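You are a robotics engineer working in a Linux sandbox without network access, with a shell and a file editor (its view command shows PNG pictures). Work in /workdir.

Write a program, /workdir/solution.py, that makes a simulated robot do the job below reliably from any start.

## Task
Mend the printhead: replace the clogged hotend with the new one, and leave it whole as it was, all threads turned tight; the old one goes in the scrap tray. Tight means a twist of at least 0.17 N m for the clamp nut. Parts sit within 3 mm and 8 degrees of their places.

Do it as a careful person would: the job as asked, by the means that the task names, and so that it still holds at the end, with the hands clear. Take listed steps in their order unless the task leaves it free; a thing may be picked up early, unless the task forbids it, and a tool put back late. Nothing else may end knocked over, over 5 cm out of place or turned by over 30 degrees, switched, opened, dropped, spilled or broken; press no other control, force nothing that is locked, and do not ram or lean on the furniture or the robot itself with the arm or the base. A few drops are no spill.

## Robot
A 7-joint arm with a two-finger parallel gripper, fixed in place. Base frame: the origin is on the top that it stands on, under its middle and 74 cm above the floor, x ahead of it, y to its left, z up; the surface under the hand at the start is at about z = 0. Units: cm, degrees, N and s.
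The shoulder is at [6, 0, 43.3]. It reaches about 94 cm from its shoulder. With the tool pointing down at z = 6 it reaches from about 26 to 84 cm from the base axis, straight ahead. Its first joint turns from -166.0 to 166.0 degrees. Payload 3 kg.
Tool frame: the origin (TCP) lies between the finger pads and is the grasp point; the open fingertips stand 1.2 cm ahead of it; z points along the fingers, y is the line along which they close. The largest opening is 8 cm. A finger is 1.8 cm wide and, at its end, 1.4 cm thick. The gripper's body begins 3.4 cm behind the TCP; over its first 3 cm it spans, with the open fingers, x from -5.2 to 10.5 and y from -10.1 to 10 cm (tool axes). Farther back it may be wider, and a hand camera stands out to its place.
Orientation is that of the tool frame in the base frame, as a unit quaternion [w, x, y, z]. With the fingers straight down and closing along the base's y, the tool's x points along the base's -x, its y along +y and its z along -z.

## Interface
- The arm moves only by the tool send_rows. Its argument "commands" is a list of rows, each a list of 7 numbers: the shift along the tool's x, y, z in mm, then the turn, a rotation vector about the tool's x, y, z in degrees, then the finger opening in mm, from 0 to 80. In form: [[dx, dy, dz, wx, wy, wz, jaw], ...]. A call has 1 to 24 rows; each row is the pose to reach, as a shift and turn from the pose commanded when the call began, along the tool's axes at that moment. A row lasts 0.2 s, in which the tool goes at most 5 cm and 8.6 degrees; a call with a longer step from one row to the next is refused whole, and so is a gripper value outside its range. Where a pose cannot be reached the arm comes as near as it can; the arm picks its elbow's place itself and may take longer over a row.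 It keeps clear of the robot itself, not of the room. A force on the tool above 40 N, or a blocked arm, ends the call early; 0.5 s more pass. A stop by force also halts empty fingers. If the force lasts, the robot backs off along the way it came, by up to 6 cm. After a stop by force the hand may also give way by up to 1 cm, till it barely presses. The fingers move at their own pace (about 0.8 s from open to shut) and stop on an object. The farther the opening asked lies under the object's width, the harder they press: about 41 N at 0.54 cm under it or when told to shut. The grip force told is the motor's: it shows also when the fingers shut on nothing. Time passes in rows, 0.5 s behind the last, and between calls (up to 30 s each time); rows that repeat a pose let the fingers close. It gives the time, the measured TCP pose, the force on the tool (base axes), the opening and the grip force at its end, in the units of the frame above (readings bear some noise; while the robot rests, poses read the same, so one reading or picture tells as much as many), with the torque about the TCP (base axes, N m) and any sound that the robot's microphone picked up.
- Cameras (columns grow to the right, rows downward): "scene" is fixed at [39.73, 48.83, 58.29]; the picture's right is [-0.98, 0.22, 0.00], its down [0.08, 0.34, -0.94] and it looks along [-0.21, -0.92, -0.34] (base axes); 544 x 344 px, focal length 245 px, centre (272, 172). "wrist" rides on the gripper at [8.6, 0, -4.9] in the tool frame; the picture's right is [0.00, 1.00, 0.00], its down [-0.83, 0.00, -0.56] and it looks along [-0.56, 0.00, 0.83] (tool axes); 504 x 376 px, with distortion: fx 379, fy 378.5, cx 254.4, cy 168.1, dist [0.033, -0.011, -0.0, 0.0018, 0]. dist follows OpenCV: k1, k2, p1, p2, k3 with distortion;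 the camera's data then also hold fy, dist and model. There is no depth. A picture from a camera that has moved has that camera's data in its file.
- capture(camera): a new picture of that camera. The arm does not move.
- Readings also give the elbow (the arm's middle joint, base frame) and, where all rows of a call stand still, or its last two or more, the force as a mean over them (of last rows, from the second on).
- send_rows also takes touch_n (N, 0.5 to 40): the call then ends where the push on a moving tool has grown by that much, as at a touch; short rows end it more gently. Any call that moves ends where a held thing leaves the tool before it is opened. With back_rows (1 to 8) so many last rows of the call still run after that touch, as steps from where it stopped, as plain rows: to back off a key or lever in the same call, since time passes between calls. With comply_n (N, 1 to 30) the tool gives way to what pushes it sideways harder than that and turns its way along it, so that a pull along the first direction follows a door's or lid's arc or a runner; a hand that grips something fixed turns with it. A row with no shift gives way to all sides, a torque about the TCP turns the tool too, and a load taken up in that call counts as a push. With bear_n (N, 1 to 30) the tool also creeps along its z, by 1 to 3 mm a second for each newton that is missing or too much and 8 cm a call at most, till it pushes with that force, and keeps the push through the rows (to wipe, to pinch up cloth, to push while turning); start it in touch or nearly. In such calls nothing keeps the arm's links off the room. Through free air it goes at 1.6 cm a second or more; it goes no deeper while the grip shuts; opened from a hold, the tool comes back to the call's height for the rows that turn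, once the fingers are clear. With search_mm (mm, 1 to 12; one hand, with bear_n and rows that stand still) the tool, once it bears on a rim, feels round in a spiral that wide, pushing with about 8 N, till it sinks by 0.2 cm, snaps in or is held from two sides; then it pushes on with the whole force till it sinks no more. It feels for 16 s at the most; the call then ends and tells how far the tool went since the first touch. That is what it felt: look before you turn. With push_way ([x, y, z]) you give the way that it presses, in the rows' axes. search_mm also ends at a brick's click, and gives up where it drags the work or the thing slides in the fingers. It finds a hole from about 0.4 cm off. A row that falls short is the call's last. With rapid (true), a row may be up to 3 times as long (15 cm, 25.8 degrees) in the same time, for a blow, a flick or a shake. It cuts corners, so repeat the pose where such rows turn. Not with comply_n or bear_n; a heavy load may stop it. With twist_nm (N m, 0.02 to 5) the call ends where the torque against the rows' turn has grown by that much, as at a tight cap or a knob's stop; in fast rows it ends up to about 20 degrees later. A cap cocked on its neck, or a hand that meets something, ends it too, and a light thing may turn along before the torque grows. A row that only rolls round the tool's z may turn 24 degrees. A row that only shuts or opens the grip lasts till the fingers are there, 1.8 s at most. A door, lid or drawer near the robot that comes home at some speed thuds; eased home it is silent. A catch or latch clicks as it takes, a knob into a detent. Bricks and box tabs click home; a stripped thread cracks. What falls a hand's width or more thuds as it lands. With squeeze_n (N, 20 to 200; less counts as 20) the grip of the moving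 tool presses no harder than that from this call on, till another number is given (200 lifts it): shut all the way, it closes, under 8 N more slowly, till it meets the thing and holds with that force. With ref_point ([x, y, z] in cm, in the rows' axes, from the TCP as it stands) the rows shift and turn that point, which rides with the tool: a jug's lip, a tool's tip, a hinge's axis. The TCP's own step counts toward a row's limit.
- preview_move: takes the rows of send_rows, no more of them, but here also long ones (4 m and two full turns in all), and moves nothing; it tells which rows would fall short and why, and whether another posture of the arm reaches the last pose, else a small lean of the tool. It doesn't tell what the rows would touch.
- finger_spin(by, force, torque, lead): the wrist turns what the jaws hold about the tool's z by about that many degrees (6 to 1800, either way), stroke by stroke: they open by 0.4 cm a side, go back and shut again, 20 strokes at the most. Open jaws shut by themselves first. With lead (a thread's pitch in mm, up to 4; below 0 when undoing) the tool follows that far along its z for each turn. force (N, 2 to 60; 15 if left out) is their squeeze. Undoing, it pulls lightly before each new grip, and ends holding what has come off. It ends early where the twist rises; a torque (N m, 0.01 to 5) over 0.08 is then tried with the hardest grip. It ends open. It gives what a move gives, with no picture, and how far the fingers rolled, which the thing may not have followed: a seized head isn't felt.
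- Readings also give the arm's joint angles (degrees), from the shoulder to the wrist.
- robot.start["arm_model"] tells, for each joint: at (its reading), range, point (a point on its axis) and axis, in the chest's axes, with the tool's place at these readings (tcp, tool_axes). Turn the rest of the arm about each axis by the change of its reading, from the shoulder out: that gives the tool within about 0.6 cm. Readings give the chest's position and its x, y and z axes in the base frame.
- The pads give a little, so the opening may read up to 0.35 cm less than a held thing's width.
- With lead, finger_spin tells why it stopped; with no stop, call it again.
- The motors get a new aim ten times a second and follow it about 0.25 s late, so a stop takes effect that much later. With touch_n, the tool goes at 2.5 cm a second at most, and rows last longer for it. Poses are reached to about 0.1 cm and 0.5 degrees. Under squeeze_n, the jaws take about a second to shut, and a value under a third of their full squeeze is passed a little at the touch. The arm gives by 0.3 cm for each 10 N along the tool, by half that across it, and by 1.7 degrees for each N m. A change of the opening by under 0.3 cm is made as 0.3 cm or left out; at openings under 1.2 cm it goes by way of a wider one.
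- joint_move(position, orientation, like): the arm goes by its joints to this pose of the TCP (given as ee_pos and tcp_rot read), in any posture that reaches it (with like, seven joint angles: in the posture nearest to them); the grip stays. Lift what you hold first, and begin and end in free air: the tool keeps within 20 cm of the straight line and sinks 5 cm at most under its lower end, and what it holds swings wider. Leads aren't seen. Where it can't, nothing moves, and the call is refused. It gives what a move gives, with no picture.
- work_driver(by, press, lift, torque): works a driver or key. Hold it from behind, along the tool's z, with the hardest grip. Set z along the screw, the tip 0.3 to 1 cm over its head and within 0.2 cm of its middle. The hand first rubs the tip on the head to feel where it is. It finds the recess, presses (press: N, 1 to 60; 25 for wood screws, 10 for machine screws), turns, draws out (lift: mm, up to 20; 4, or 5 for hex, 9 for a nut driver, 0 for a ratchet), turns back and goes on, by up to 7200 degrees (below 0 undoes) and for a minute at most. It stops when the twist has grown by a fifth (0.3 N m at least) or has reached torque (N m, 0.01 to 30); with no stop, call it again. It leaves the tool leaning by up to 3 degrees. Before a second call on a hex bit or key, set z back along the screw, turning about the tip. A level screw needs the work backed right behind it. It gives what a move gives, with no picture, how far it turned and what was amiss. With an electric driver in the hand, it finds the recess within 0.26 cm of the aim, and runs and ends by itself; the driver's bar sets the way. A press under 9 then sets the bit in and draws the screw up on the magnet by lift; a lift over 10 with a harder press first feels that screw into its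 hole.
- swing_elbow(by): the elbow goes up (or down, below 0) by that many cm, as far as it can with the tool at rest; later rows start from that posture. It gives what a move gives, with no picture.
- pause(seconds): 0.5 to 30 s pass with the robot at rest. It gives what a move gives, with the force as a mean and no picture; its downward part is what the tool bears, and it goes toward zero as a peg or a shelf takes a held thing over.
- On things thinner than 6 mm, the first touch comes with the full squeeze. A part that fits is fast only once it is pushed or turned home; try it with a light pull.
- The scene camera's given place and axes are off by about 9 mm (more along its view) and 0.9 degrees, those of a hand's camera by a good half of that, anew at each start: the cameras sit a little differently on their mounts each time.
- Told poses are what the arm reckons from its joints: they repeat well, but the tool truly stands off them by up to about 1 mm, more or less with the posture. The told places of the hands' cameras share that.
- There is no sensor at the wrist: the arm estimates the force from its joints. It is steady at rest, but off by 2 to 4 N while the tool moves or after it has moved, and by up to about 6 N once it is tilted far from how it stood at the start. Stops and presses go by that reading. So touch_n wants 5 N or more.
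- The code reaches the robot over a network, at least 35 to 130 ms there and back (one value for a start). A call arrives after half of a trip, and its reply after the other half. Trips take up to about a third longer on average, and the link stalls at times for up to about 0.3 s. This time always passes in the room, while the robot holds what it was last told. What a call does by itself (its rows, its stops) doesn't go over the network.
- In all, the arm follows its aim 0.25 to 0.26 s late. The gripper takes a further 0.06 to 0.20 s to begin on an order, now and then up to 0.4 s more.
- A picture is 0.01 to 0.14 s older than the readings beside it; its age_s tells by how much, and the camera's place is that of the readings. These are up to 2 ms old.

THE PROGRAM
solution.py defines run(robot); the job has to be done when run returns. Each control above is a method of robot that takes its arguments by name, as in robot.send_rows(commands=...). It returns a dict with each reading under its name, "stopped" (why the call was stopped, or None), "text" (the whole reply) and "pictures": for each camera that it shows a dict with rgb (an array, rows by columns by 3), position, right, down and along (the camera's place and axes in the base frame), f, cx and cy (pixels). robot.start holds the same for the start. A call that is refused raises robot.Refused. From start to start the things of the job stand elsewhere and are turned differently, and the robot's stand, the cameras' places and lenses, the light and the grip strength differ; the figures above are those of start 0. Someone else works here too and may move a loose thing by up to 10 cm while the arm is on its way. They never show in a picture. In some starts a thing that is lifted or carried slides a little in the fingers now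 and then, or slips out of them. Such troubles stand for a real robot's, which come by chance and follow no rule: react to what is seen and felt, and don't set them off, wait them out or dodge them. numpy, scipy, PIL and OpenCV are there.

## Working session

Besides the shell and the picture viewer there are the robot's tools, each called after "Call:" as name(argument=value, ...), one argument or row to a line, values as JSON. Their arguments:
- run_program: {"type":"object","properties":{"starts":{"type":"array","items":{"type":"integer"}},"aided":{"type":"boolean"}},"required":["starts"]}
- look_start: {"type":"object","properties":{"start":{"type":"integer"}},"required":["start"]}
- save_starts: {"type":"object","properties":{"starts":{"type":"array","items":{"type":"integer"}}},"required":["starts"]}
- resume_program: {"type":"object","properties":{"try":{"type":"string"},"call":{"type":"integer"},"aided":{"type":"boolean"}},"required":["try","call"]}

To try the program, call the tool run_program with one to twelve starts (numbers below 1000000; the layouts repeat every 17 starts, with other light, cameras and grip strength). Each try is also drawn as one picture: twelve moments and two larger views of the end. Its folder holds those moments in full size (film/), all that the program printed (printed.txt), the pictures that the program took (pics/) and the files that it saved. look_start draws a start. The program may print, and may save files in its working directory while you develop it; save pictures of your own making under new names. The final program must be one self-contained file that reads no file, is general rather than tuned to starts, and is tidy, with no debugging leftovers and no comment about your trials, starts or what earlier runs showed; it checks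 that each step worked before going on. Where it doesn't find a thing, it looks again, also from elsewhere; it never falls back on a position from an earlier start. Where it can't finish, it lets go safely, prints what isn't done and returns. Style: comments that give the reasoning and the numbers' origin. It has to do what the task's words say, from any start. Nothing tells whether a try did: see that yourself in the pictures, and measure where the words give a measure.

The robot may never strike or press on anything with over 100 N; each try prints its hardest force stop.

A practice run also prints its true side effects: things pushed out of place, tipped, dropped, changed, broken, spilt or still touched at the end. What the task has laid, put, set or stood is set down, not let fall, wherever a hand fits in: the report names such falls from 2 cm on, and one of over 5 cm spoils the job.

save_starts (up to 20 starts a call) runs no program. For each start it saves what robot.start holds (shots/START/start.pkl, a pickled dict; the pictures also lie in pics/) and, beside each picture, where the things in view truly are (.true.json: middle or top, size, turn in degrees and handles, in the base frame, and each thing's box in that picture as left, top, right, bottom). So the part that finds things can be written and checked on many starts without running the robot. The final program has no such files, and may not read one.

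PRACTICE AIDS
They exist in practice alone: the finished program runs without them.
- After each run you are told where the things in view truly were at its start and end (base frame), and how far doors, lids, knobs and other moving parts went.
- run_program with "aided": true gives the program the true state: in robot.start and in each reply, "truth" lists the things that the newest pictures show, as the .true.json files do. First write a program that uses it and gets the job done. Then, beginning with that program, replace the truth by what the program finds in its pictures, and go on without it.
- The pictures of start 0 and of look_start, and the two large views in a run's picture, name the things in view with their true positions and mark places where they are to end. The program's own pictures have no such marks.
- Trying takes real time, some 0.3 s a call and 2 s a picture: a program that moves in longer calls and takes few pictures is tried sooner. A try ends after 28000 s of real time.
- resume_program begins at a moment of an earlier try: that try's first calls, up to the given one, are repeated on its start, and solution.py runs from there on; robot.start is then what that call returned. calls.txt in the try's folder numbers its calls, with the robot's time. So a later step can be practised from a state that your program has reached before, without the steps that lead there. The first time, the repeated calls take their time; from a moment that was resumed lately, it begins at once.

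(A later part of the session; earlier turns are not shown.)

```bash
cd /workdir/dev; wc -l p*.py dbg.py; cat p1_core.py p2_things.py
```

```text
  163 p1_core.py
   96 p2_things.py
  262 p3_view.py
  159 p4_arm.py
   67 p5_bench.py
  293 p6_job.py
  440 p7_job.py
   75 dbg.py
 1555 total
from collections import namedtuple
from functools import partial
from itertools import islice, product

import cv2
import numpy as np
from scipy.spatial.transform import Rotation

# ------------------------------------------------------------------- poses
# A pose is a 4 x 4 matrix. Lengths are in cm and angles in degrees.

UP = np.array([0.0, 0.0, 1.0])


def pose(shift=(0, 0, 0), turn=(0, 0, 0)):
    """The pose with this shift and this rotation vector."""
    out = np.eye(4)
    out[:3, :3] = Rotation.from_rotvec(turn, degrees=True).as_matrix()
    out[:3, 3] = shift
    return out


def upright(x=0.0, y=0.0, z=0.0, yaw=0.0):
    return pose((x, y, z), (0, 0, yaw))


def raised(frame, by):
    return upright(z=by) @ frame


def inv(frame):
    return np.linalg.inv(frame)


def carry(frame, points):
    """Points given in a frame, in that frame's parent."""
    return np.asarray(points, float) @ frame[:3, :3].T + frame[:3, 3]


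def turn_of(frame):
    return Rotation.from_matrix(frame[:3, :3]).as_rotvec(degrees=True)


def yaw_of(frame):
    return np.degrees(np.arctan2(frame[1, 0], frame[0, 0]))


def slant(frame):
    return np.degrees(np.arccos(np.clip(frame[2, 2], -1, 1)))


def wrap(angle):
    return (angle + 180) % 360 - 180


def norm(vectors):
    return np.linalg.norm(vectors, axis=-1)


def unit(vectors):
    return vectors / np.maximum(norm(vectors), 1e-9)[..., None]


def ranked(choices):
    """The things of these (cost, thing) pairs, the cheapest first."""
    return [thing for _, thing in sorted(choices, key=lambda choice: choice[0])]


# ------------------------------------------------------------------ shapes


class Prism:
    """A convex solid: an outline (anticlockwise) drawn from `low` to `high` along its z.

    `colour` names the colour class of its skin, if it has a dependable one.
    `weight` tells how much its edges count; with 0 it only hides other things.
    """

    def __init__(self, outline, low, high, colour=None, frame=np.eye(4), taper=1.0, weight=1.0):
        outline = np.asarray(outline, float)
        middle = outline.mean(0)
        self.foot = carry(frame, np.c_[outline, np.full(len(outline), low)])
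        self.top = carry(frame, np.c_[middle + taper * (outline - middle), np.full(len(outline), high)])
        self.sides = unit(np.cross(np.roll(self.foot, -1, 0) - self.foot, self.top - self.foot))
        self.axis = frame[:3, 2]
        self.normals = np.vstack([self.sides, self.axis, -self.axis])
        self.offsets = (self.normals * np.vstack([self.foot, self.top[0], self.foot[0]])).sum(1)
        self.colour, self.weight = colour, weight

    def edges(self):
        """Each edge as start, end and the normals of the two faces that meet in it."""
        for i in range(len(self.foot)):
            yield self.foot[i - 1], self.foot[i], self.sides[i - 1], -self.axis
            yield self.top[i - 1], self.top[i], self.sides[i - 1], self.axis
            yield self.foot[i], self.top[i], self.sides[i - 1], self.sides[i]

    def skin(self, count, rng):
        """Points spread evenly over the faces, with the faces' normals."""
        after = np.roll(np.arange(len(self.foot)), -1)
        foot, top, n = self.foot, self.top, len(self.foot)
        corners = np.concatenate([
            np.stack([foot, foot[after], top], 1), np.stack([top, foot[after], top[after]], 1),
            np.stack([top, top[after], np.tile(top.mean(0), (n, 1))], 1),
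            np.stack([foot, foot[after], np.tile(foot.mean(0), (n, 1))], 1)])
        normals = np.vstack([self.sides, self.sides, np.tile(self.axis, (n, 1)), np.tile(-self.axis, (n, 1))])
        area = norm(np.cross(corners[:, 1] - corners[:, 0], corners[:, 2] - corners[:, 0])) / 2
        pick = rng.choice(len(area), int(count * area.sum()) + 1, p=area / area.sum())
        mix = rng.dirichlet(np.ones(3), len(pick))
        return (corners[pick] * mix[..., None]).sum(1), normals[pick]

    def hides(self, points, eye):
        """Which points it hides from the eye. It is shrunk by 0.3 mm, so as to spare its own rim."""
        outside = points @ self.normals.T - self.offsets + 0.03
        rate = (eye - points) @ self.normals.T
        rate[np.abs(rate) < 1e-9] = 1e-9
        reach = -outside / rate
        enter = np.where(rate < 0, reach, 0).max(1)
        leave = np.where(rate > 0, reach, 1).min(1)
        return enter < leave


def ring(radius, x=0.0, y=0.0, corners=28):
    angle = np.arange(corners) * 2 * np.pi / corners
    return np.c_[x + radius * np.cos(angle), y + radius * np.sin(angle)]


def oblong(x0, x1, y0, y1):
    (x0, x1), (y0, y1) = sorted((x0, x1)), sorted((y0, y1))
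    return [(x0, y0), (x1, y0), (x1, y1), (x0, y1)]


class Shape:
    """A thing's looks: convex solids, and marks (outline, frame) drawn on the face that the frame's z stands on."""

    def __init__(self, solids, marks=(), spacing=0.2):
        self.solids = solids
        edges = [(*edge, solid.weight) for solid in solids if solid.weight for edge in solid.edges()]
        for outline, frame in marks:
            line, face = carry(frame, np.c_[outline, np.zeros(len(outline))]), frame[:3, 2]
            edges += [(line[i - 1], line[i], face, face, 1.0) for i in range(len(line))]
        rows = []
        for start, end, one, other, weight in edges:
            count = max(1, round(norm(end - start) / spacing))
            # The facets of a round side make no crease; they show only as the outline.
            crease = one is other or one @ other < 0.8
            rows += [np.r_[start + (end - start) * (k + 0.5) / count, unit(end - start), one, other, crease, weight]
                     for k in range(count)]
        rows = np.array(rows).reshape(-1, 14)
        self.points, self.ways, self.one, self.other = (rows[:, k:k + 3] for k in (0, 3, 6, 9))
        self.crease, self.weights = rows[:, 12] > 0, rows[:, 13]
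        self.corners = np.vstack([np.vstack([solid.foot, solid.top]) for solid in solids])
        rng = np.random.default_rng(0)
        patches = [(*solid.skin(0.4 / spacing ** 2, rng), solid.colour) for solid in solids if solid.colour]
        self.skin = np.vstack([points for points, _, _ in patches] + [np.empty((0, 3))])
        self.skin_normals = np.vstack([normals for _, normals, _ in patches] + [np.empty((0, 3))])
        self.skin_colours = np.array([colour for points, _, colour in patches for _ in points])

    def hides(self, place, points, eye):
        local, eye = carry(inv(place), points), carry(inv(place), eye)
        hidden = np.zeros(len(points), bool)
        for solid in self.solids:
            hidden[~hidden] = solid.hides(local[~hidden], eye)
        return hidden


# ------------------------------------------------------------------ things
# All sizes were measured on the parts, in close pictures from several sides. Each frame has its origin
# under the part's middle, so that a part rests on the bench at z = 0. In the head's frame the nozzle
# points along -y and the motor stands at +y.

ALONG_Y = pose(turn=(-90, 0, 0))
BOTH = (-1, 1)


def head_parts():
    w, c = 2.083, 1.59
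    motor = np.array([(c, -w), (w, -c), (w, c), (c, w), (-c, w), (-w, c), (-w, -c), (-c, -w)]) + (0, 7.095)
    solids = [Prism(oblong(-7.47, 7.47, -6.98, 10.47), 0, 0.55, "grey"),  # plate
              Prism(oblong(-5.34, 5.34, -3.54, 9.33), 0.55, 2.09, "orange"),  # carriage
              Prism(oblong(-1.54, 1.54, -4.58, -3.54), 0.55, 2.09, "orange"),  # rest for the heater block
              Prism(motor, 2.2, 4.42), Prism(ring(0.806, 0, 7.095), 4.42, 6.2, weight=0),
              Prism(ring(0.3, 2.6, 1, 12), 4.1, 6.2), Prism(ring(0.3, -2.6, 1, 12), 4.1, 5.3)]  # stud, post
    for s in BOTH:
        solids += [Prism(oblong(s * 1.31, s * 3.68, 0.3, 1.69), 2.2, 4.1),  # pillar
                   Prism(oblong(s * 4.65, s * 5.3, -2.9, 2.9), 2.2, 3.1, weight=0)]  # guides for the cover
        solids += [Prism(oblong(s * 3.0, s * 4.6, t * 2.85, t * 3.4), 2.2, 3.1, weight=0) for t in BOTH]
    marks = [(ring(0.806), upright(0, 7.095, 6.2))]
    marks += [(ring(0.232, corners=12), upright(s * 1.548, 7.095 + t * 1.548, 4.42)) for s in BOTH for t in BOTH]
    marks += [(ring(0.157, corners=8), upright(s * 6.6, y, 0.81)) for s in BOTH for y in (-6.0, 9.48)]
    return solids, marks


def cover_parts(z=0.0):
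    screws = [(s * 1.602, t * 1.602) for s in BOTH for t in BOTH]
    solids = [Prism(oblong(-4.58, 4.58, -2.76, 2.76), z, z + 4.89, "black"),
              Prism(ring(1.95), z + 4.89, z + 5.72, weight=0)]  # fan
    solids += [Prism(ring(0.33, x, y, 8), z + 4.89, z + 5.9, weight=0) for x, y in screws]
    marks = [(ring(0.773), upright(z=z + 5.74))] + [(ring(0.264, corners=12), upright(*at, z + 5.92)) for at in screws]
    # The open underside, and the notch and vents in the wall on the nozzle's side, tell how it lies after a fall.
    front = pose((0, -2.76, z), (90, 0, 0))
    marks += [(oblong(-4.32, 4.32, -2.5, 2.5), pose((0, 0, z), (180, 0, 0))), (oblong(-1.3, 1.3, 0, 2.6), front)]
    marks += [(oblong(s * 1.95, s * 4.05, 1.38 + 0.61 * k, 1.63 + 0.61 * k), front) for s in BOTH for k in (0, 2, 4)]
    return solids, marks


def hotend_solids(block):
    """Nozzle, heater block, neck, fins, collar, groove and collar, one after the other along y.

    The fins count for little: they blur into one from afar, and match one pitch off nearly as well.
    """
    def piece(outline, start, end, colour=None, **more):
        return Prism(outline, start, end, colour, upright(z=1.1) @ ALONG_Y, **more)

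    return [piece(ring(0.06, corners=12), -3.34, -2.84, taper=6.4), piece(ring(0.386, corners=12), -2.84, -2.53),
            piece(oblong(-1.054, 1.054, -1.054, 1.054), -2.53, -1.39, block),
            piece(ring(0.2, corners=12), -1.39, -0.769), piece(ring(0.6), -0.769, 1.93, weight=0),
            *(piece(ring(1.047, corners=20), -0.769 + 0.321 * k, -0.641 + 0.321 * k, "grey", weight=0.2)
              for k in range(9)),
            piece(ring(0.806), 1.93, 2.338), piece(ring(0.606), 2.338, 2.923), piece(ring(0.806), 2.923, 3.262)]


def tray_parts():
    """Only its outline counts, round the rim and round the foot: the inner edges are red on red."""
    def rim(x, y, cut=0.5):
        half = np.array([(x - cut, -y), (x, cut - y), (x, y - cut), (x - cut, y)])
        return np.vstack([half, -half])

    solids = [Prism(oblong(-5.8, 5.8, -5.3, 5.3), 0, 0.4, "red", weight=0)]
    for s in BOTH:
        solids += [Prism(oblong(-6.3, 6.3, s * 5.3, s * 5.8), 0, 2.6, "red", weight=0),
                   Prism(oblong(s * 5.8, s * 6.3, -5.3, 5.3), 0, 2.6, "red", weight=0)]
    return solids, [(rim(6.3, 5.8), upright(z=2.6)), (rim(6.08, 5.58), upright())]


def fingers(opening):
    """The fingers in the tool's frame, drawn a little large: they serve to leave out what they hide."""
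    gap = opening / 2
    return Shape([Prism(oblong(-x, x, s * (gap + inner), s * (gap + outer)), -3.4, tip, weight=0)
                  for s in BOTH for x, inner, outer, tip in ((1.0, -0.05, 1.6, 1.3), (1.2, 0.5, 2.3, 0.2))])


HEAD, COVER, NUT, BAR, OLD, NEW, TRAY = ("printhead", "fan cover", "clamp nut", "clamp bar",
                                         "clogged hotend", "new hotend", "scrap tray")
SHAPES = {
    HEAD: Shape(*head_parts(), spacing=0.4),
    COVER: Shape(*cover_parts(), spacing=0.3),
    NUT: Shape([Prism(ring(1.224, corners=40), 0.39, 1.39, "brass"), Prism(ring(0.6), 0, 0.39)],
               [(ring(0.319), upright(z=1.4)), (ring(0.319), pose(turn=(180, 0, 0)))], 0.15),
    BAR: Shape([Prism(oblong(-1.87, 1.87, -0.634, 0.634), 0, 1, "grey")]
               + [Prism(ring(0.762, s * 2.6), 0, 1) for s in BOTH],
               [(ring(0.452, s * 2.6), face) for s in BOTH for face in (upright(z=1), pose(turn=(180, 0, 0)))], 0.15),
    OLD: Shape(hotend_solids("burnt"), spacing=0.15),
    NEW: Shape(hotend_solids("sock"), spacing=0.15),
    TRAY: Shape(*tray_parts(), spacing=0.4),
}
SHUT_HEAD = Shape(*(a + b for a, b in zip(head_parts(), cover_parts(2.2))), spacing=0.4)
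# Where the parts sit in the head. A hotend's groove, 2.63 from its middle, lies between the pillars.
SEATS = {COVER: upright(0, 0, 2.2), NUT: upright(2.6, 1, 5.1), BAR: upright(0, 1, 4.1),
         OLD: upright(0, -1.67, 2.2), NEW: upright(0, -1.67, 2.2)}
```

```bash
cd /workdir/dev; cat p3_view.py p4_arm.py p5_bench.py
```

```text
# ---------------------------------------------------------------- pictures


class Mount:
    """A camera's pose on what carries it, and how unsure that is (shift in cm, turn in degrees)."""

    def __init__(self, frame, doubt=np.zeros(6)):
        self.frame, self.doubt = frame, np.asarray(doubt, float)


def camera_pose(picture):
    axes = np.column_stack([picture["right"], picture["down"], picture["along"]])
    return pose(picture["position"], Rotation.from_matrix(axes).as_rotvec(degrees=True))


def thinned(index, most):
    return index if len(index) <= most else np.random.default_rng(0).choice(index, most, replace=False)


def colour_classes(rgb):
    """Masks of the colours that the things have.

    Hue and saturation are used, since shade and brightness vary widely; the bounds lie about midway
    between the things' own values. Black is told against the bench, which fills most of a picture.
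    """
    smooth = cv2.GaussianBlur(rgb.astype(np.float32) / 255, (0, 0), 1.0)
    hue, rich, light = cv2.split(cv2.cvtColor(smooth, cv2.COLOR_RGB2HSV))
    blue = (hue > 185) & (hue < 240)
    bench = blue & (rich > 0.16) & (rich < 0.62)
    usual = np.median(light[bench]) if bench.any() else np.median(light)
    hue = wrap(hue)
    return {"bench": bench & (light > 0.3 * usual),
            "sock": blue & (rich > 0.6),
            "orange": (hue > 12) & (hue < 30) & (rich > 0.55),
            "brass": (hue > 30) & (hue < 65) & (rich > 0.4),
            "red": (np.abs(hue) < 12) & (rich > 0.4),
            "grey": (rich < 0.25) & (light > 0.35 * usual),
            "burnt": ~blue & (rich < 0.6),
            "black": (light < 0.65 * usual) & (rich < 0.45)}


class View:
    """One picture, with where it was taken from."""

    def __init__(self, picture, carrier, mount, opening=None):
        self.carrier, self.mount = carrier, mount
        self.fingers = [] if opening is None else [(fingers(opening), carrier)]
        self.focal = np.array([picture["f"], picture.get("fy") or picture["f"]], float)
        self.centre = np.array([picture["cx"], picture["cy"]], float)
        self.dist = np.zeros(5) if picture.get("dist") is None else np.asarray(picture["dist"], float)
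        self.size = np.array(picture["rgb"].shape[1::-1])
        self.colours = colour_classes(picture["rgb"])
        # The square root evens out the grain, and the edges' contrast, between light and shade.
        self.tones = cv2.GaussianBlur(16 * np.sqrt(picture["rgb"].astype(np.float32)), (0, 0), 0.7)

    @property
    def camera(self):
        return self.carrier @ self.mount.frame

    def project(self, points, margin=0):
        """The points' pixels, and which of them lie in the picture."""
        local = carry(inv(self.camera), points)
        ahead = local[..., 2] > 1
        x, y = (np.clip(local[..., k] / np.where(ahead, local[..., 2], 1), -2, 2) for k in (0, 1))
        k1, k2, p1, p2, k3 = self.dist
        r2 = np.minimum(x * x + y * y, 2)  # Far outside the picture the polynomial would fold back.
        gain = 1 + r2 * (k1 + r2 * (k2 + r2 * k3))
        pixels = np.stack([x * gain + 2 * p1 * x * y + p2 * (r2 + 2 * x * x),
                           y * gain + 2 * p2 * x * y + p1 * (r2 + 2 * y * y)], -1) * self.focal + self.centre
        return pixels, ahead & np.all((pixels >= margin) & (pixels <= self.size - 1 - margin), -1)

    def read(self, image, pixels):
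        column, row = (np.clip(np.rint(pixels[..., k]), 0, self.size[k] - 1).astype(int) for k in (0, 1))
        return image[row, column]

    def shows(self, points, screens):
        """Which points are in the picture and behind neither a finger nor one of the (shape, place) screens."""
        shown = self.project(points, margin=4)[1]
        for shape, place in list(screens) + self.fingers:
            shown[shown] = ~shape.hides(place, points[shown], self.camera[:3, 3])
        return shown

    def edges_of(self, shape, place, screens, most=2000):
        """The indices of the shape's edge points that should show: its outline and its creases."""
        sight = carry(inv(place), self.camera[:3, 3]) - shape.points
        one, other = (sight * shape.one).sum(1) > 0, (sight * shape.other).sum(1) > 0
        index = thinned(np.flatnonzero((one != other) | (one & other & shape.crease)), most)
        return index[self.shows(carry(place, shape.points[index]), [(shape, place), *screens])]

    def skin_of(self, shape, place, screens, most=2000):
        sight = carry(inv(place), self.camera[:3, 3]) - shape.skin
        index = thinned(np.flatnonzero((unit(sight) * shape.skin_normals).sum(1) > 0.15), most)
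        return index[self.shows(carry(place, shape.skin[index]), [(shape, place), *screens])]

    def trace(self, shape, place, index):
        """Pixels of these edge points, and the edges' normals in the picture."""
        pixels = self.project(carry(place, shape.points[index]))[0]
        way = unit(self.project(carry(place, shape.points[index] + 0.01 * shape.ways[index]))[0] - pixels)
        return pixels, np.stack([-way[..., 1], way[..., 0]], -1)

    def nearest_edges(self, pixels, normals, reach):
        """How far along each normal the picture has an edge (px), and how clear that is (0 to 1)."""
        steps = np.arange(-reach - 1, reach + 1.01, 0.5)
        line = pixels[:, None] + normals[:, None] * steps[:, None]
        along = np.c_[normals[:, 1], -normals[:, 0]][:, None]
        # Three lines side by side: an edge that runs the expected way adds up, grain and knurls don't.
        tones = sum(cv2.remap(self.tones, (line + k * along).astype(np.float32), None, cv2.INTER_LINEAR,
                              borderMode=cv2.BORDER_REPLICATE) for k in (-1.2, 0, 1.2)) / 3
        slope, steps = norm(tones[:, 2:] - tones[:, :-2]), steps[1:-1]
        inner = slope[:, 1:-1]
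        peak = (inner >= slope[:, :-2]) & (inner > slope[:, 2:])
        merit = np.where(peak, np.minimum(inner, 30) * np.exp(-0.5 * (steps[1:-1] / reach) ** 2), 0)
        row, best = np.arange(len(pixels)), merit.argmax(1) + 1
        before, at, after = (slope[row, best + k] for k in (-1, 0, 1))
        offset = steps[best] + np.clip(0.25 * (before - after) / np.minimum(before - 2 * at + after, -1e-6), -1, 1)
        # Grain makes slopes of up to 4 tones a pixel; 20 is a plain edge.
        return offset, np.where(merit.max(1) > 0, np.clip((at - 4) / 16, 0, 1), 0)

    def support(self, shape, place, screens):
        """For each edge point that should show, how well it does (0 to 1); and the points' weights."""
        index = self.edges_of(shape, place, screens)
        if len(index) < 15:
            return np.zeros(1), np.ones(1)
        offset, clear = self.nearest_edges(*self.trace(shape, place, index), 3)
        return np.minimum(2 * clear, 1) * np.exp(-0.5 * (offset / 1.2) ** 2), shape.weights[index]

    def edge_field(self, blur):
        """The edges' directions as a blurred field of (cos 2a, sin 2a): clutter cancels out in it."""
        gx, gy = (cv2.Sobel(self.tones, cv2.CV_32F, *order, scale=0.125) for order in ((1, 0), (0, 1)))
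        field = np.dstack([(gx * gx - gy * gy).sum(2), 2 * (gx * gy).sum(2)])
        return blur * cv2.GaussianBlur(field / (norm(field)[..., None] + 60), (0, 0), blur)


def fit(views, shape, place, doubt, screens=(), reaches=(6, 4, 2.5, 1.5), calibrate=False):
    """Moves a shape till its edges lie on those in the pictures; returns the new place.

    `doubt` tells how far the place may be off, as shift and turn in the shape's own axes (0 holds it).
    Edges are looked for within each of the `reaches` (px) in turn. With `calibrate` the camera's mount is
    moved too. The steps are Gauss-Newton's, with little weight on stray matches.
    """
    mount = views[0].mount
    doubt = np.r_[doubt, mount.doubt if calibrate else np.zeros(6)]
    free = doubt > 0
    stiffness, gone = np.diag(doubt[free] ** -2.0), np.zeros(free.sum())
    for reach in reaches:
        slopes, offsets, weights = [], [], []
        for view in views:
            index = view.edges_of(shape, place, screens)
            if len(index) < 6:
                continue
            pixels, normals = view.trace(shape, place, index)
            offset, clear = view.nearest_edges(pixels, normals, reach)
            to_camera = inv(view.camera) @ place
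            seen = carry(to_camera, shape.points[index])
            pull = normals * view.focal / seen[:, 2:]
            pull = np.c_[pull, -(pull * seen[:, :2]).sum(1) / seen[:, 2]]
            own = pull @ to_camera[:3, :3]
            slopes.append(np.c_[own, np.radians(np.cross(shape.points[index], own)),
                                -pull, -np.radians(np.cross(seen, pull))][:, free])
            offsets.append(offset)
            weights.append(0.3 * clear * shape.weights[index])  # Neighbours err alike, so each is good to 2 px only.
        if not slopes:
            break
        slope, offset, weight = np.vstack(slopes), np.concatenate(offsets), np.concatenate(weights)
        step = np.zeros(len(gone))
        for slack in (1.0, 0.6, 0.35, 0.35, 0.35, 0.35):
            trust = weight / (1 + ((offset - slope @ step) / (slack * reach)) ** 2)
            step = np.linalg.solve(slope.T @ (slope * trust[:, None]) + stiffness,
                                   slope.T @ (trust * offset) - stiffness @ gone)
        gone += step
        change = np.zeros(12)
        change[free] = step
        place = place @ pose(change[:3], change[3:6])
        mount.frame = mount.frame @ pose(change[6:9], change[9:])
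    return place


def agreement(view, shape, place, screens=()):
    """How well the picture bears a thing out, from 0 to 1: the shares of its edges and of its colours found."""
    support, weights = view.support(shape, place, screens)
    index = view.skin_of(shape, place, screens)
    pixels, names = view.project(carry(place, shape.skin[index]))[0], shape.skin_colours[index]
    shares = [view.read(view.colours[name], pixels[names == name]).mean() for name in np.unique(names)]
    return np.average(support, weights=weights), np.mean(shares) if shares else 0.0


def evidence(views, shape, place, screens):
    """The edge points found, less those missed. Unlike a share, this grows with each further feature that shows."""
    return sum((support - 0.4) @ weights for support, weights in (view.support(shape, place, screens) for view in views))


def search(view, shape, middle, radius, yaws, screens=(), stances=(np.eye(4),)):
    """Likely places of a thing that rests within a radius of a point and at its height, the best first.

    A grid of places is scored by colours and by the edges' directions. Its step is a sixteenth of the
    thing's size, from where `fit` finds the rest of the way.
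    """
    size = norm(np.ptp(shape.corners, axis=0))
    step, count = size / 16, int(radius * 16 / size)
    cells = np.mgrid[-count:count + 1, -count:count + 1].reshape(2, -1).T
    cells = cells[norm(cells) <= count + 0.5]
    spots = middle + np.c_[cells * step, np.zeros(len(cells))]
    pixels, keep = view.project(spots + UP * shape.corners[:, 2].mean())
    if not keep.any():
        return []
    scale = view.focal[0] / np.median(norm(spots[keep] - view.camera[:3, 3]))
    colours = {name: view.colours[name].astype(np.float32) for name in np.unique(shape.skin_colours)}
    for mask in colours.values():  # Only spots with all of the thing's colours nearby are worth scoring.
        keep &= view.read(cv2.blur(mask, (int(0.8 * size * scale) + 1,) * 2), pixels) > 0.008
    blur = max(1.0, 0.5 * step * scale)
    field = view.edge_field(blur)
    colours = {name: cv2.GaussianBlur(mask, (0, 0), blur / 2) for name, mask in colours.items()}
    tiles, spots, scored = cells[keep] // 12, spots[keep], []
    for tile in np.unique(tiles, axis=0):  # Within a tile the same edges show, and run the same way.
        group = spots[(tiles == tile).all(1)]
        for yaw, stance in product(yaws, stances):
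            turned = upright(yaw=yaw) @ stance
            place = pose(group.mean(0)) @ turned
            edges, skin = view.edges_of(shape, place, screens, 200), view.skin_of(shape, place, screens, 120)
            if len(edges) < 20 or len(skin) < 8:
                continue
            nx, ny = view.trace(shape, place, edges)[1].T
            found = view.read(field, view.project(group[:, None] + carry(turned, shape.points[edges]))[0])
            score = (found * np.c_[nx * nx - ny * ny, 2 * nx * ny]).sum((1, 2)) / max(len(edges), 50)
            pixels = view.project(group[:, None] + carry(turned, shape.skin[skin]))[0]
            for name, mask in colours.items():
                own = shape.skin_colours[skin] == name
                score += view.read(mask, pixels[:, own]).sum(1) / max(own.sum(), 1) / len(colours)
            scored += [(-score[k], pose(group[k]) @ turned) for k in np.argsort(-score)[:2]]
    best = []
    for place in ranked(scored):
        if all(norm((place - other)[:3, 3]) > 2.5 * step or norm(turn_of(inv(other) @ place)) > 25 for other in best):
            best.append(place)
        if len(best) == 8:
            break
    return best


def best_fit(views, shape, guesses, doubt, screens=(), reaches=(8, 5, 3, 2, 1.5)):
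    """The (merit, place) of the best fit from these guesses; the merit runs from 0 to 1.

    A fit can stick at a neighbouring edge, so the best one is tried again from around where it ended.
    """
    def judged(guess, reaches):
        place = fit(views, shape, guess, doubt, screens, reaches)
        edges, colours = np.array([agreement(view, shape, place, screens) for view in views]).T
        return np.mean(edges * (0.2 + 0.8 * colours)), place

    best = max((judged(guess, reaches) for guess in guesses), key=lambda entry: entry[0], default=(0.0, None))
    if best[0] < 0.1:
        return best
    nudge = np.minimum(doubt, [0.2, 0.3, 0.2, 5, 5, 5])  # A hotend's fins repeat every 0.32 cm along y.
    for _ in range(3):
        moves = [sign * nudge * axis for axis in np.eye(6)[nudge > 0.1] for sign in (-1, 1)]
        other = max((judged(best[1] @ pose(move[:3], move[3:]), (4, 2.5, 1.5, 1.5)) for move in moves),
                    key=lambda entry: entry[0], default=best)
        if other[0] < best[0] + 0.01:
            break
        best = other
    return best


# --------------------------------------------------------------------- arm

DOWN = pose(turn=(180, 0, 0))  # The fingers straight down, the tool's x along the base's x.
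SHOULDER = np.array([6.0, 0.0, 43.3])
TOUCH = 6  # N. The force reading is off by up to 4 N in motion, so a touch can't be told by less.


class Trouble(Exception):
    """A step did not work."""


class Slipped(Trouble):
    """The held thing is no longer between the fingers."""


def azimuth(point):
    return np.degrees(np.arctan2(point[1] - SHOULDER[1], point[0] - SHOULDER[0]))


def split(tool):
    """A tool pose as its heading (about the vertical) and the tilt that is left, a rotation vector."""
    _, _, z, w = Rotation.from_matrix((tool @ DOWN)[:3, :3]).as_quat()
    heading = np.degrees(2 * np.arctan2(z, w))
    return heading, turn_of(upright(yaw=-heading) @ tool @ DOWN)


def wrist_roll(tool):
    """How far the last joint is from the middle of its range (-45, give or take 164) for a tool that points down."""
    return wrap(225 + azimuth(tool[:3, 3]) - split(tool)[0])


def reachable(tool, spare=0.0):
    """Pointing down, the arm reaches from 26 cm off the base's axis to 78 cm off the shoulder's.

    The outer bound is set by the wrist, some 26 cm behind the fingers, so a lean gains reach.
    """
    wrist = carry(tool, (0, 0, -26))
    return (norm(tool[:2, 3]) > 27 + spare and norm((wrist - SHOULDER)[:2]) < 75 - spare
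            and abs(wrist_roll(tool)) < 158 - spare)


class Arm:
    """Moves in base axes. Every call is reckoned from the measured pose, so errors don't add up."""

    def __init__(self, robot):
        self.robot = robot
        self.width = None  # Of the held thing.
        self.heard = ""  # All sounds since this was last emptied.
        self.jaw = float(np.clip(robot.start["opening"], 0, 8))
        self.note(robot.start)

    def note(self, reply):
        x, y, z, w = np.roll(reply["tcp_rot"], -1)
        self.pose = pose(reply["ee_pos"], Rotation.from_quat([x, y, z, w]).as_rotvec(degrees=True))
        self.push = reply["contact_force"][2]  # How hard the tool bears down.
        self.opening, self.roll = reply["opening"], reply["joint angles"][6] + 45
        self.stopped = reply["stopped"] or ""
        self.heard += str(reply.get("heard") or "")
        if self.width and (self.opening < self.width - 0.5 or "left the tool" in self.stopped):
            self.width = None
            raise Slipped("it slipped out of the fingers")
        return reply

    def way_to(self, goal, count):
        """Evenly spaced poses up to the goal, round the shoulder, with the last joint kept within its range."""
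        def polar(tool, roll):
            turn, (heading, tilt) = azimuth(tool[:3, 3]), split(tool)
            tilt = carry(upright(yaw=heading - turn), tilt)  # As the arm sees it: an outward lean stays outward.
            return np.r_[norm((tool[:3, 3] - SHOULDER)[:2]), turn, tool[2, 3], 225 - roll, tilt]

        start = polar(self.pose, self.roll + wrap(wrist_roll(self.pose) - self.roll))
        end = polar(goal, wrist_roll(goal))
        if abs(wrap(end[3] - start[3])) < 10:  # A small turn is never made the long way round.
            end[3] = start[3] + wrap(end[3] - start[3])
        return [upright(*SHOULDER[:2], 0, turn) @ pose((out, 0, z), tilt) @ upright(yaw=spin) @ DOWN
                for out, turn, z, spin, *tilt in np.linspace(start, end, count + 1)[1:]]

    def rows(self, origin, way):
        return [[float(v) for v in (*(10 * row[:3, 3]), *turn_of(row), 10 * self.jaw)] for row in inv(origin) @ way]

    def can_reach(self, tool):
        """Asks the robot whether it could come down to this pose from above."""
        way = [*self.way_to(raised(tool, 10), 10), tool]
        return "fall short" not in self.robot.preview_move(commands=self.rows(self.pose, way))["text"]

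    def swing(self, goal):
        """Goes by the joints, high in the air, into the plain posture: the first joint faces the tool.

        Left to itself the arm may twist its upper arm instead, and then meets its own body later on.
        """
        count = int(abs(azimuth(goal[:3, 3]) - azimuth(self.pose[:3, 3])) / 35) + 1  # Keeps the arc near its chord.
        for tool in self.way_to(goal, count):
            like = [float(azimuth(tool[:3, 3])), 10, 0, 125, 0, 45, float(wrist_roll(tool) - 45)]
            try:
                self.note(self.robot.joint_move(position=tool[:3, 3].tolist(), like=like, orientation=np.roll(
                    Rotation.from_matrix(tool[:3, :3]).as_quat(), 1).tolist()))
            except self.robot.Refused:
                self.go(self.way_to(tool, 12))

    def follow(self, way, step=3.0, **options):
        """Goes through these poses in rows of at most `step` cm and 8 degrees. True if nothing stopped it."""
        poses, last = [], self.pose
        for tool in way:
            change = inv(last) @ tool
            count = int(max(norm(change[:3, 3]) / step, norm(turn_of(change)) / 8)) + 1
            poses += [last @ pose(change[:3, 3] * k / count, turn_of(change) * k / count) for k in range(1, count + 1)]
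            last = tool
        poses.append(last)  # One row at rest lets the tool settle before it is read.
        origin = self.pose
        for first in range(0, len(poses), 24):
            part = poses[first:first + 24]
            self.note(self.robot.send_rows(commands=self.rows(origin, part), **options))
            if self.stopped:
                return False
            origin = part[-1]
        return True

    def go(self, way, step=3.0):
        """Follows a way through free air and checks that the tool got there."""
        if not self.follow(way, step):
            raise Trouble(f"the arm was stopped on its way ({self.stopped})")
        miss = inv(self.pose) @ way[-1]
        if norm(miss[:3, 3]) > 1 or norm(turn_of(miss)) > 4:
            raise Trouble("the arm can't reach where it should go")

    def shift(self, by, step=3.0, **options):
        return self.follow([pose(by) @ self.pose], step, **options)

    def feel(self, goal, step=0.2):
        """Goes slowly toward the goal until it touches; returns how far above the goal it ended."""
        self.follow([goal], step, touch_n=TOUCH)
        return self.pose[2, 3] - goal[2, 3]

    def feel_round(self):
        """Bears down lightly and feels round for the way in; the pictures leave an error of 1 mm or so."""
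        self.note(self.robot.send_rows(commands=[[0, 0, 0, 0, 0, 0, 10 * self.jaw]] * 4, bear_n=7, search_mm=2.5))

    def set_jaw(self, opening):
        self.jaw = opening
        self.note(self.robot.send_rows(commands=[[0, 0, 0, 0, 0, 0, 10 * opening]], squeeze_n=200))

    def grip(self, width):
        """Shuts the fingers; true if they hold something of that width. The pads give by up to 0.35 cm."""
        self.set_jaw(0.0)
        self.width = width if width - 0.45 < self.opening < width + 0.3 else None
        return self.width is not None

    def release(self, opening):
        self.width = None
        self.set_jaw(opening)

    def spin(self, **options):
        """finger_spin; returns how far the fingers rolled."""
        self.width = None
        reply = self.note(self.robot.finger_spin(**options))
        self.jaw = float(np.clip(self.opening, 0, 8))
        return abs(reply["fingers rolled"])


# ------------------------------------------------------------------- bench


def slab(x0, x1, y0, y1, z):
    x, y = np.meshgrid(*(np.linspace(a, b, int(abs(b - a) / 0.7) + 2) for a, b in ((x0, x1), (y0, y1))))
    return np.c_[x.ravel(), y.ravel(), np.full(x.size, z)]


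# In the tool's frame: the underside of the gripper's body and of the camera, their backs, and the wrist behind them.
BODY = np.vstack([slab(-5.2, 4, -10.1, 10.1, -3.4), slab(4, 10.5, -5, 5, -3.4),
                  slab(-5.5, -5, -10, 10, -8), slab(10.5, 11, -5, 5, -8),
                  *(np.c_[ring(7), np.full(28, z)] for z in range(-12, -29, -4))])


def fingertips(opening):
    gap = opening / 2
    return np.vstack([slab(-0.9, 0.9, s * gap, s * (gap + 1.4), 1.2) for s in BOTH])


class Bench:
    """What stands where: the places of the job's things, and a map of how high all else may reach."""

    CELL, HALF = 0.25, 55  # The map's cell and half its width, in cm.
    UNSEEN = 30.0  # The height taken where no picture shows otherwise; the leaflet has 26.5 cm.

    def __init__(self, head):
        self.places = {HEAD: head, **{name: head @ SEATS[name] for name in (COVER, NUT, BAR, OLD)}}
        self.corner = head[:2, 3] - self.HALF
        self.others = np.full((2 * self.HALF,) * 2, self.UNSEEN, np.float32)

    def screens(self, *without):
        return [(SHAPES[name], place) for name, place in self.places.items() if name not in without]

    def carve(self, view):
        """Lowers the map: a line of sight that ends on bare bench or on a known thing runs through free air."""
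        free = view.colours["bench"].astype(np.uint8)
        known = np.zeros_like(free)
        for shape, place in self.screens():
            for solid in shape.solids:
                pixels, inside = view.project(carry(place, np.vstack([solid.foot, solid.top])))
                if inside.any():
                    cv2.fillConvexPoly(known, cv2.convexHull(np.rint(pixels).astype(np.int32)), 1)
        free = cv2.medianBlur(free | cv2.dilate(known, np.ones((13, 13), np.uint8)), 7)
        free = cv2.morphologyEx(free, cv2.MORPH_OPEN, np.ones((15, 15), np.uint8)) > 0  # Drops blue in drawings.
        rows, columns = np.indices(self.others.shape)
        cells = np.dstack([columns + 0.5, rows + 0.5]) + self.corner
        for z in np.arange(0, self.UNSEEN, 1.5):
            pixels, inside = view.project(np.dstack([cells, np.full(rows.shape, z)]))
            self.others[inside & view.read(free, pixels) & (self.others > z)] = z

    def relief(self, *without, margin=0.5):
        """The height of all but these things, spread sideways by the margin."""
        heights = cv2.resize(self.others, None, fx=1 / self.CELL, fy=1 / self.CELL, interpolation=cv2.INTER_NEAREST)
        for shape, place in self.screens(*without):
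            for solid in shape.solids:
                corners = carry(place, np.vstack([solid.foot, solid.top]))
                outline = cv2.convexHull(((corners[:, :2] - self.corner) / self.CELL).astype(np.int32))
                heights = np.maximum(heights, cv2.fillConvexPoly(np.zeros_like(heights), outline, corners[:, 2].max()))
        size = 2 * round(margin / self.CELL) + 1
        return cv2.dilate(heights, cv2.getStructuringElement(cv2.MORPH_ELLIPSE, (size, size)))

    def room(self, relief, points):
        """How far the lowest of these points is above the relief."""
        column, row = np.clip((points[:, :2] - self.corner) / self.CELL, 0, len(relief) - 1).astype(int).T
        return np.min(points[:, 2] - relief[row, column])
```

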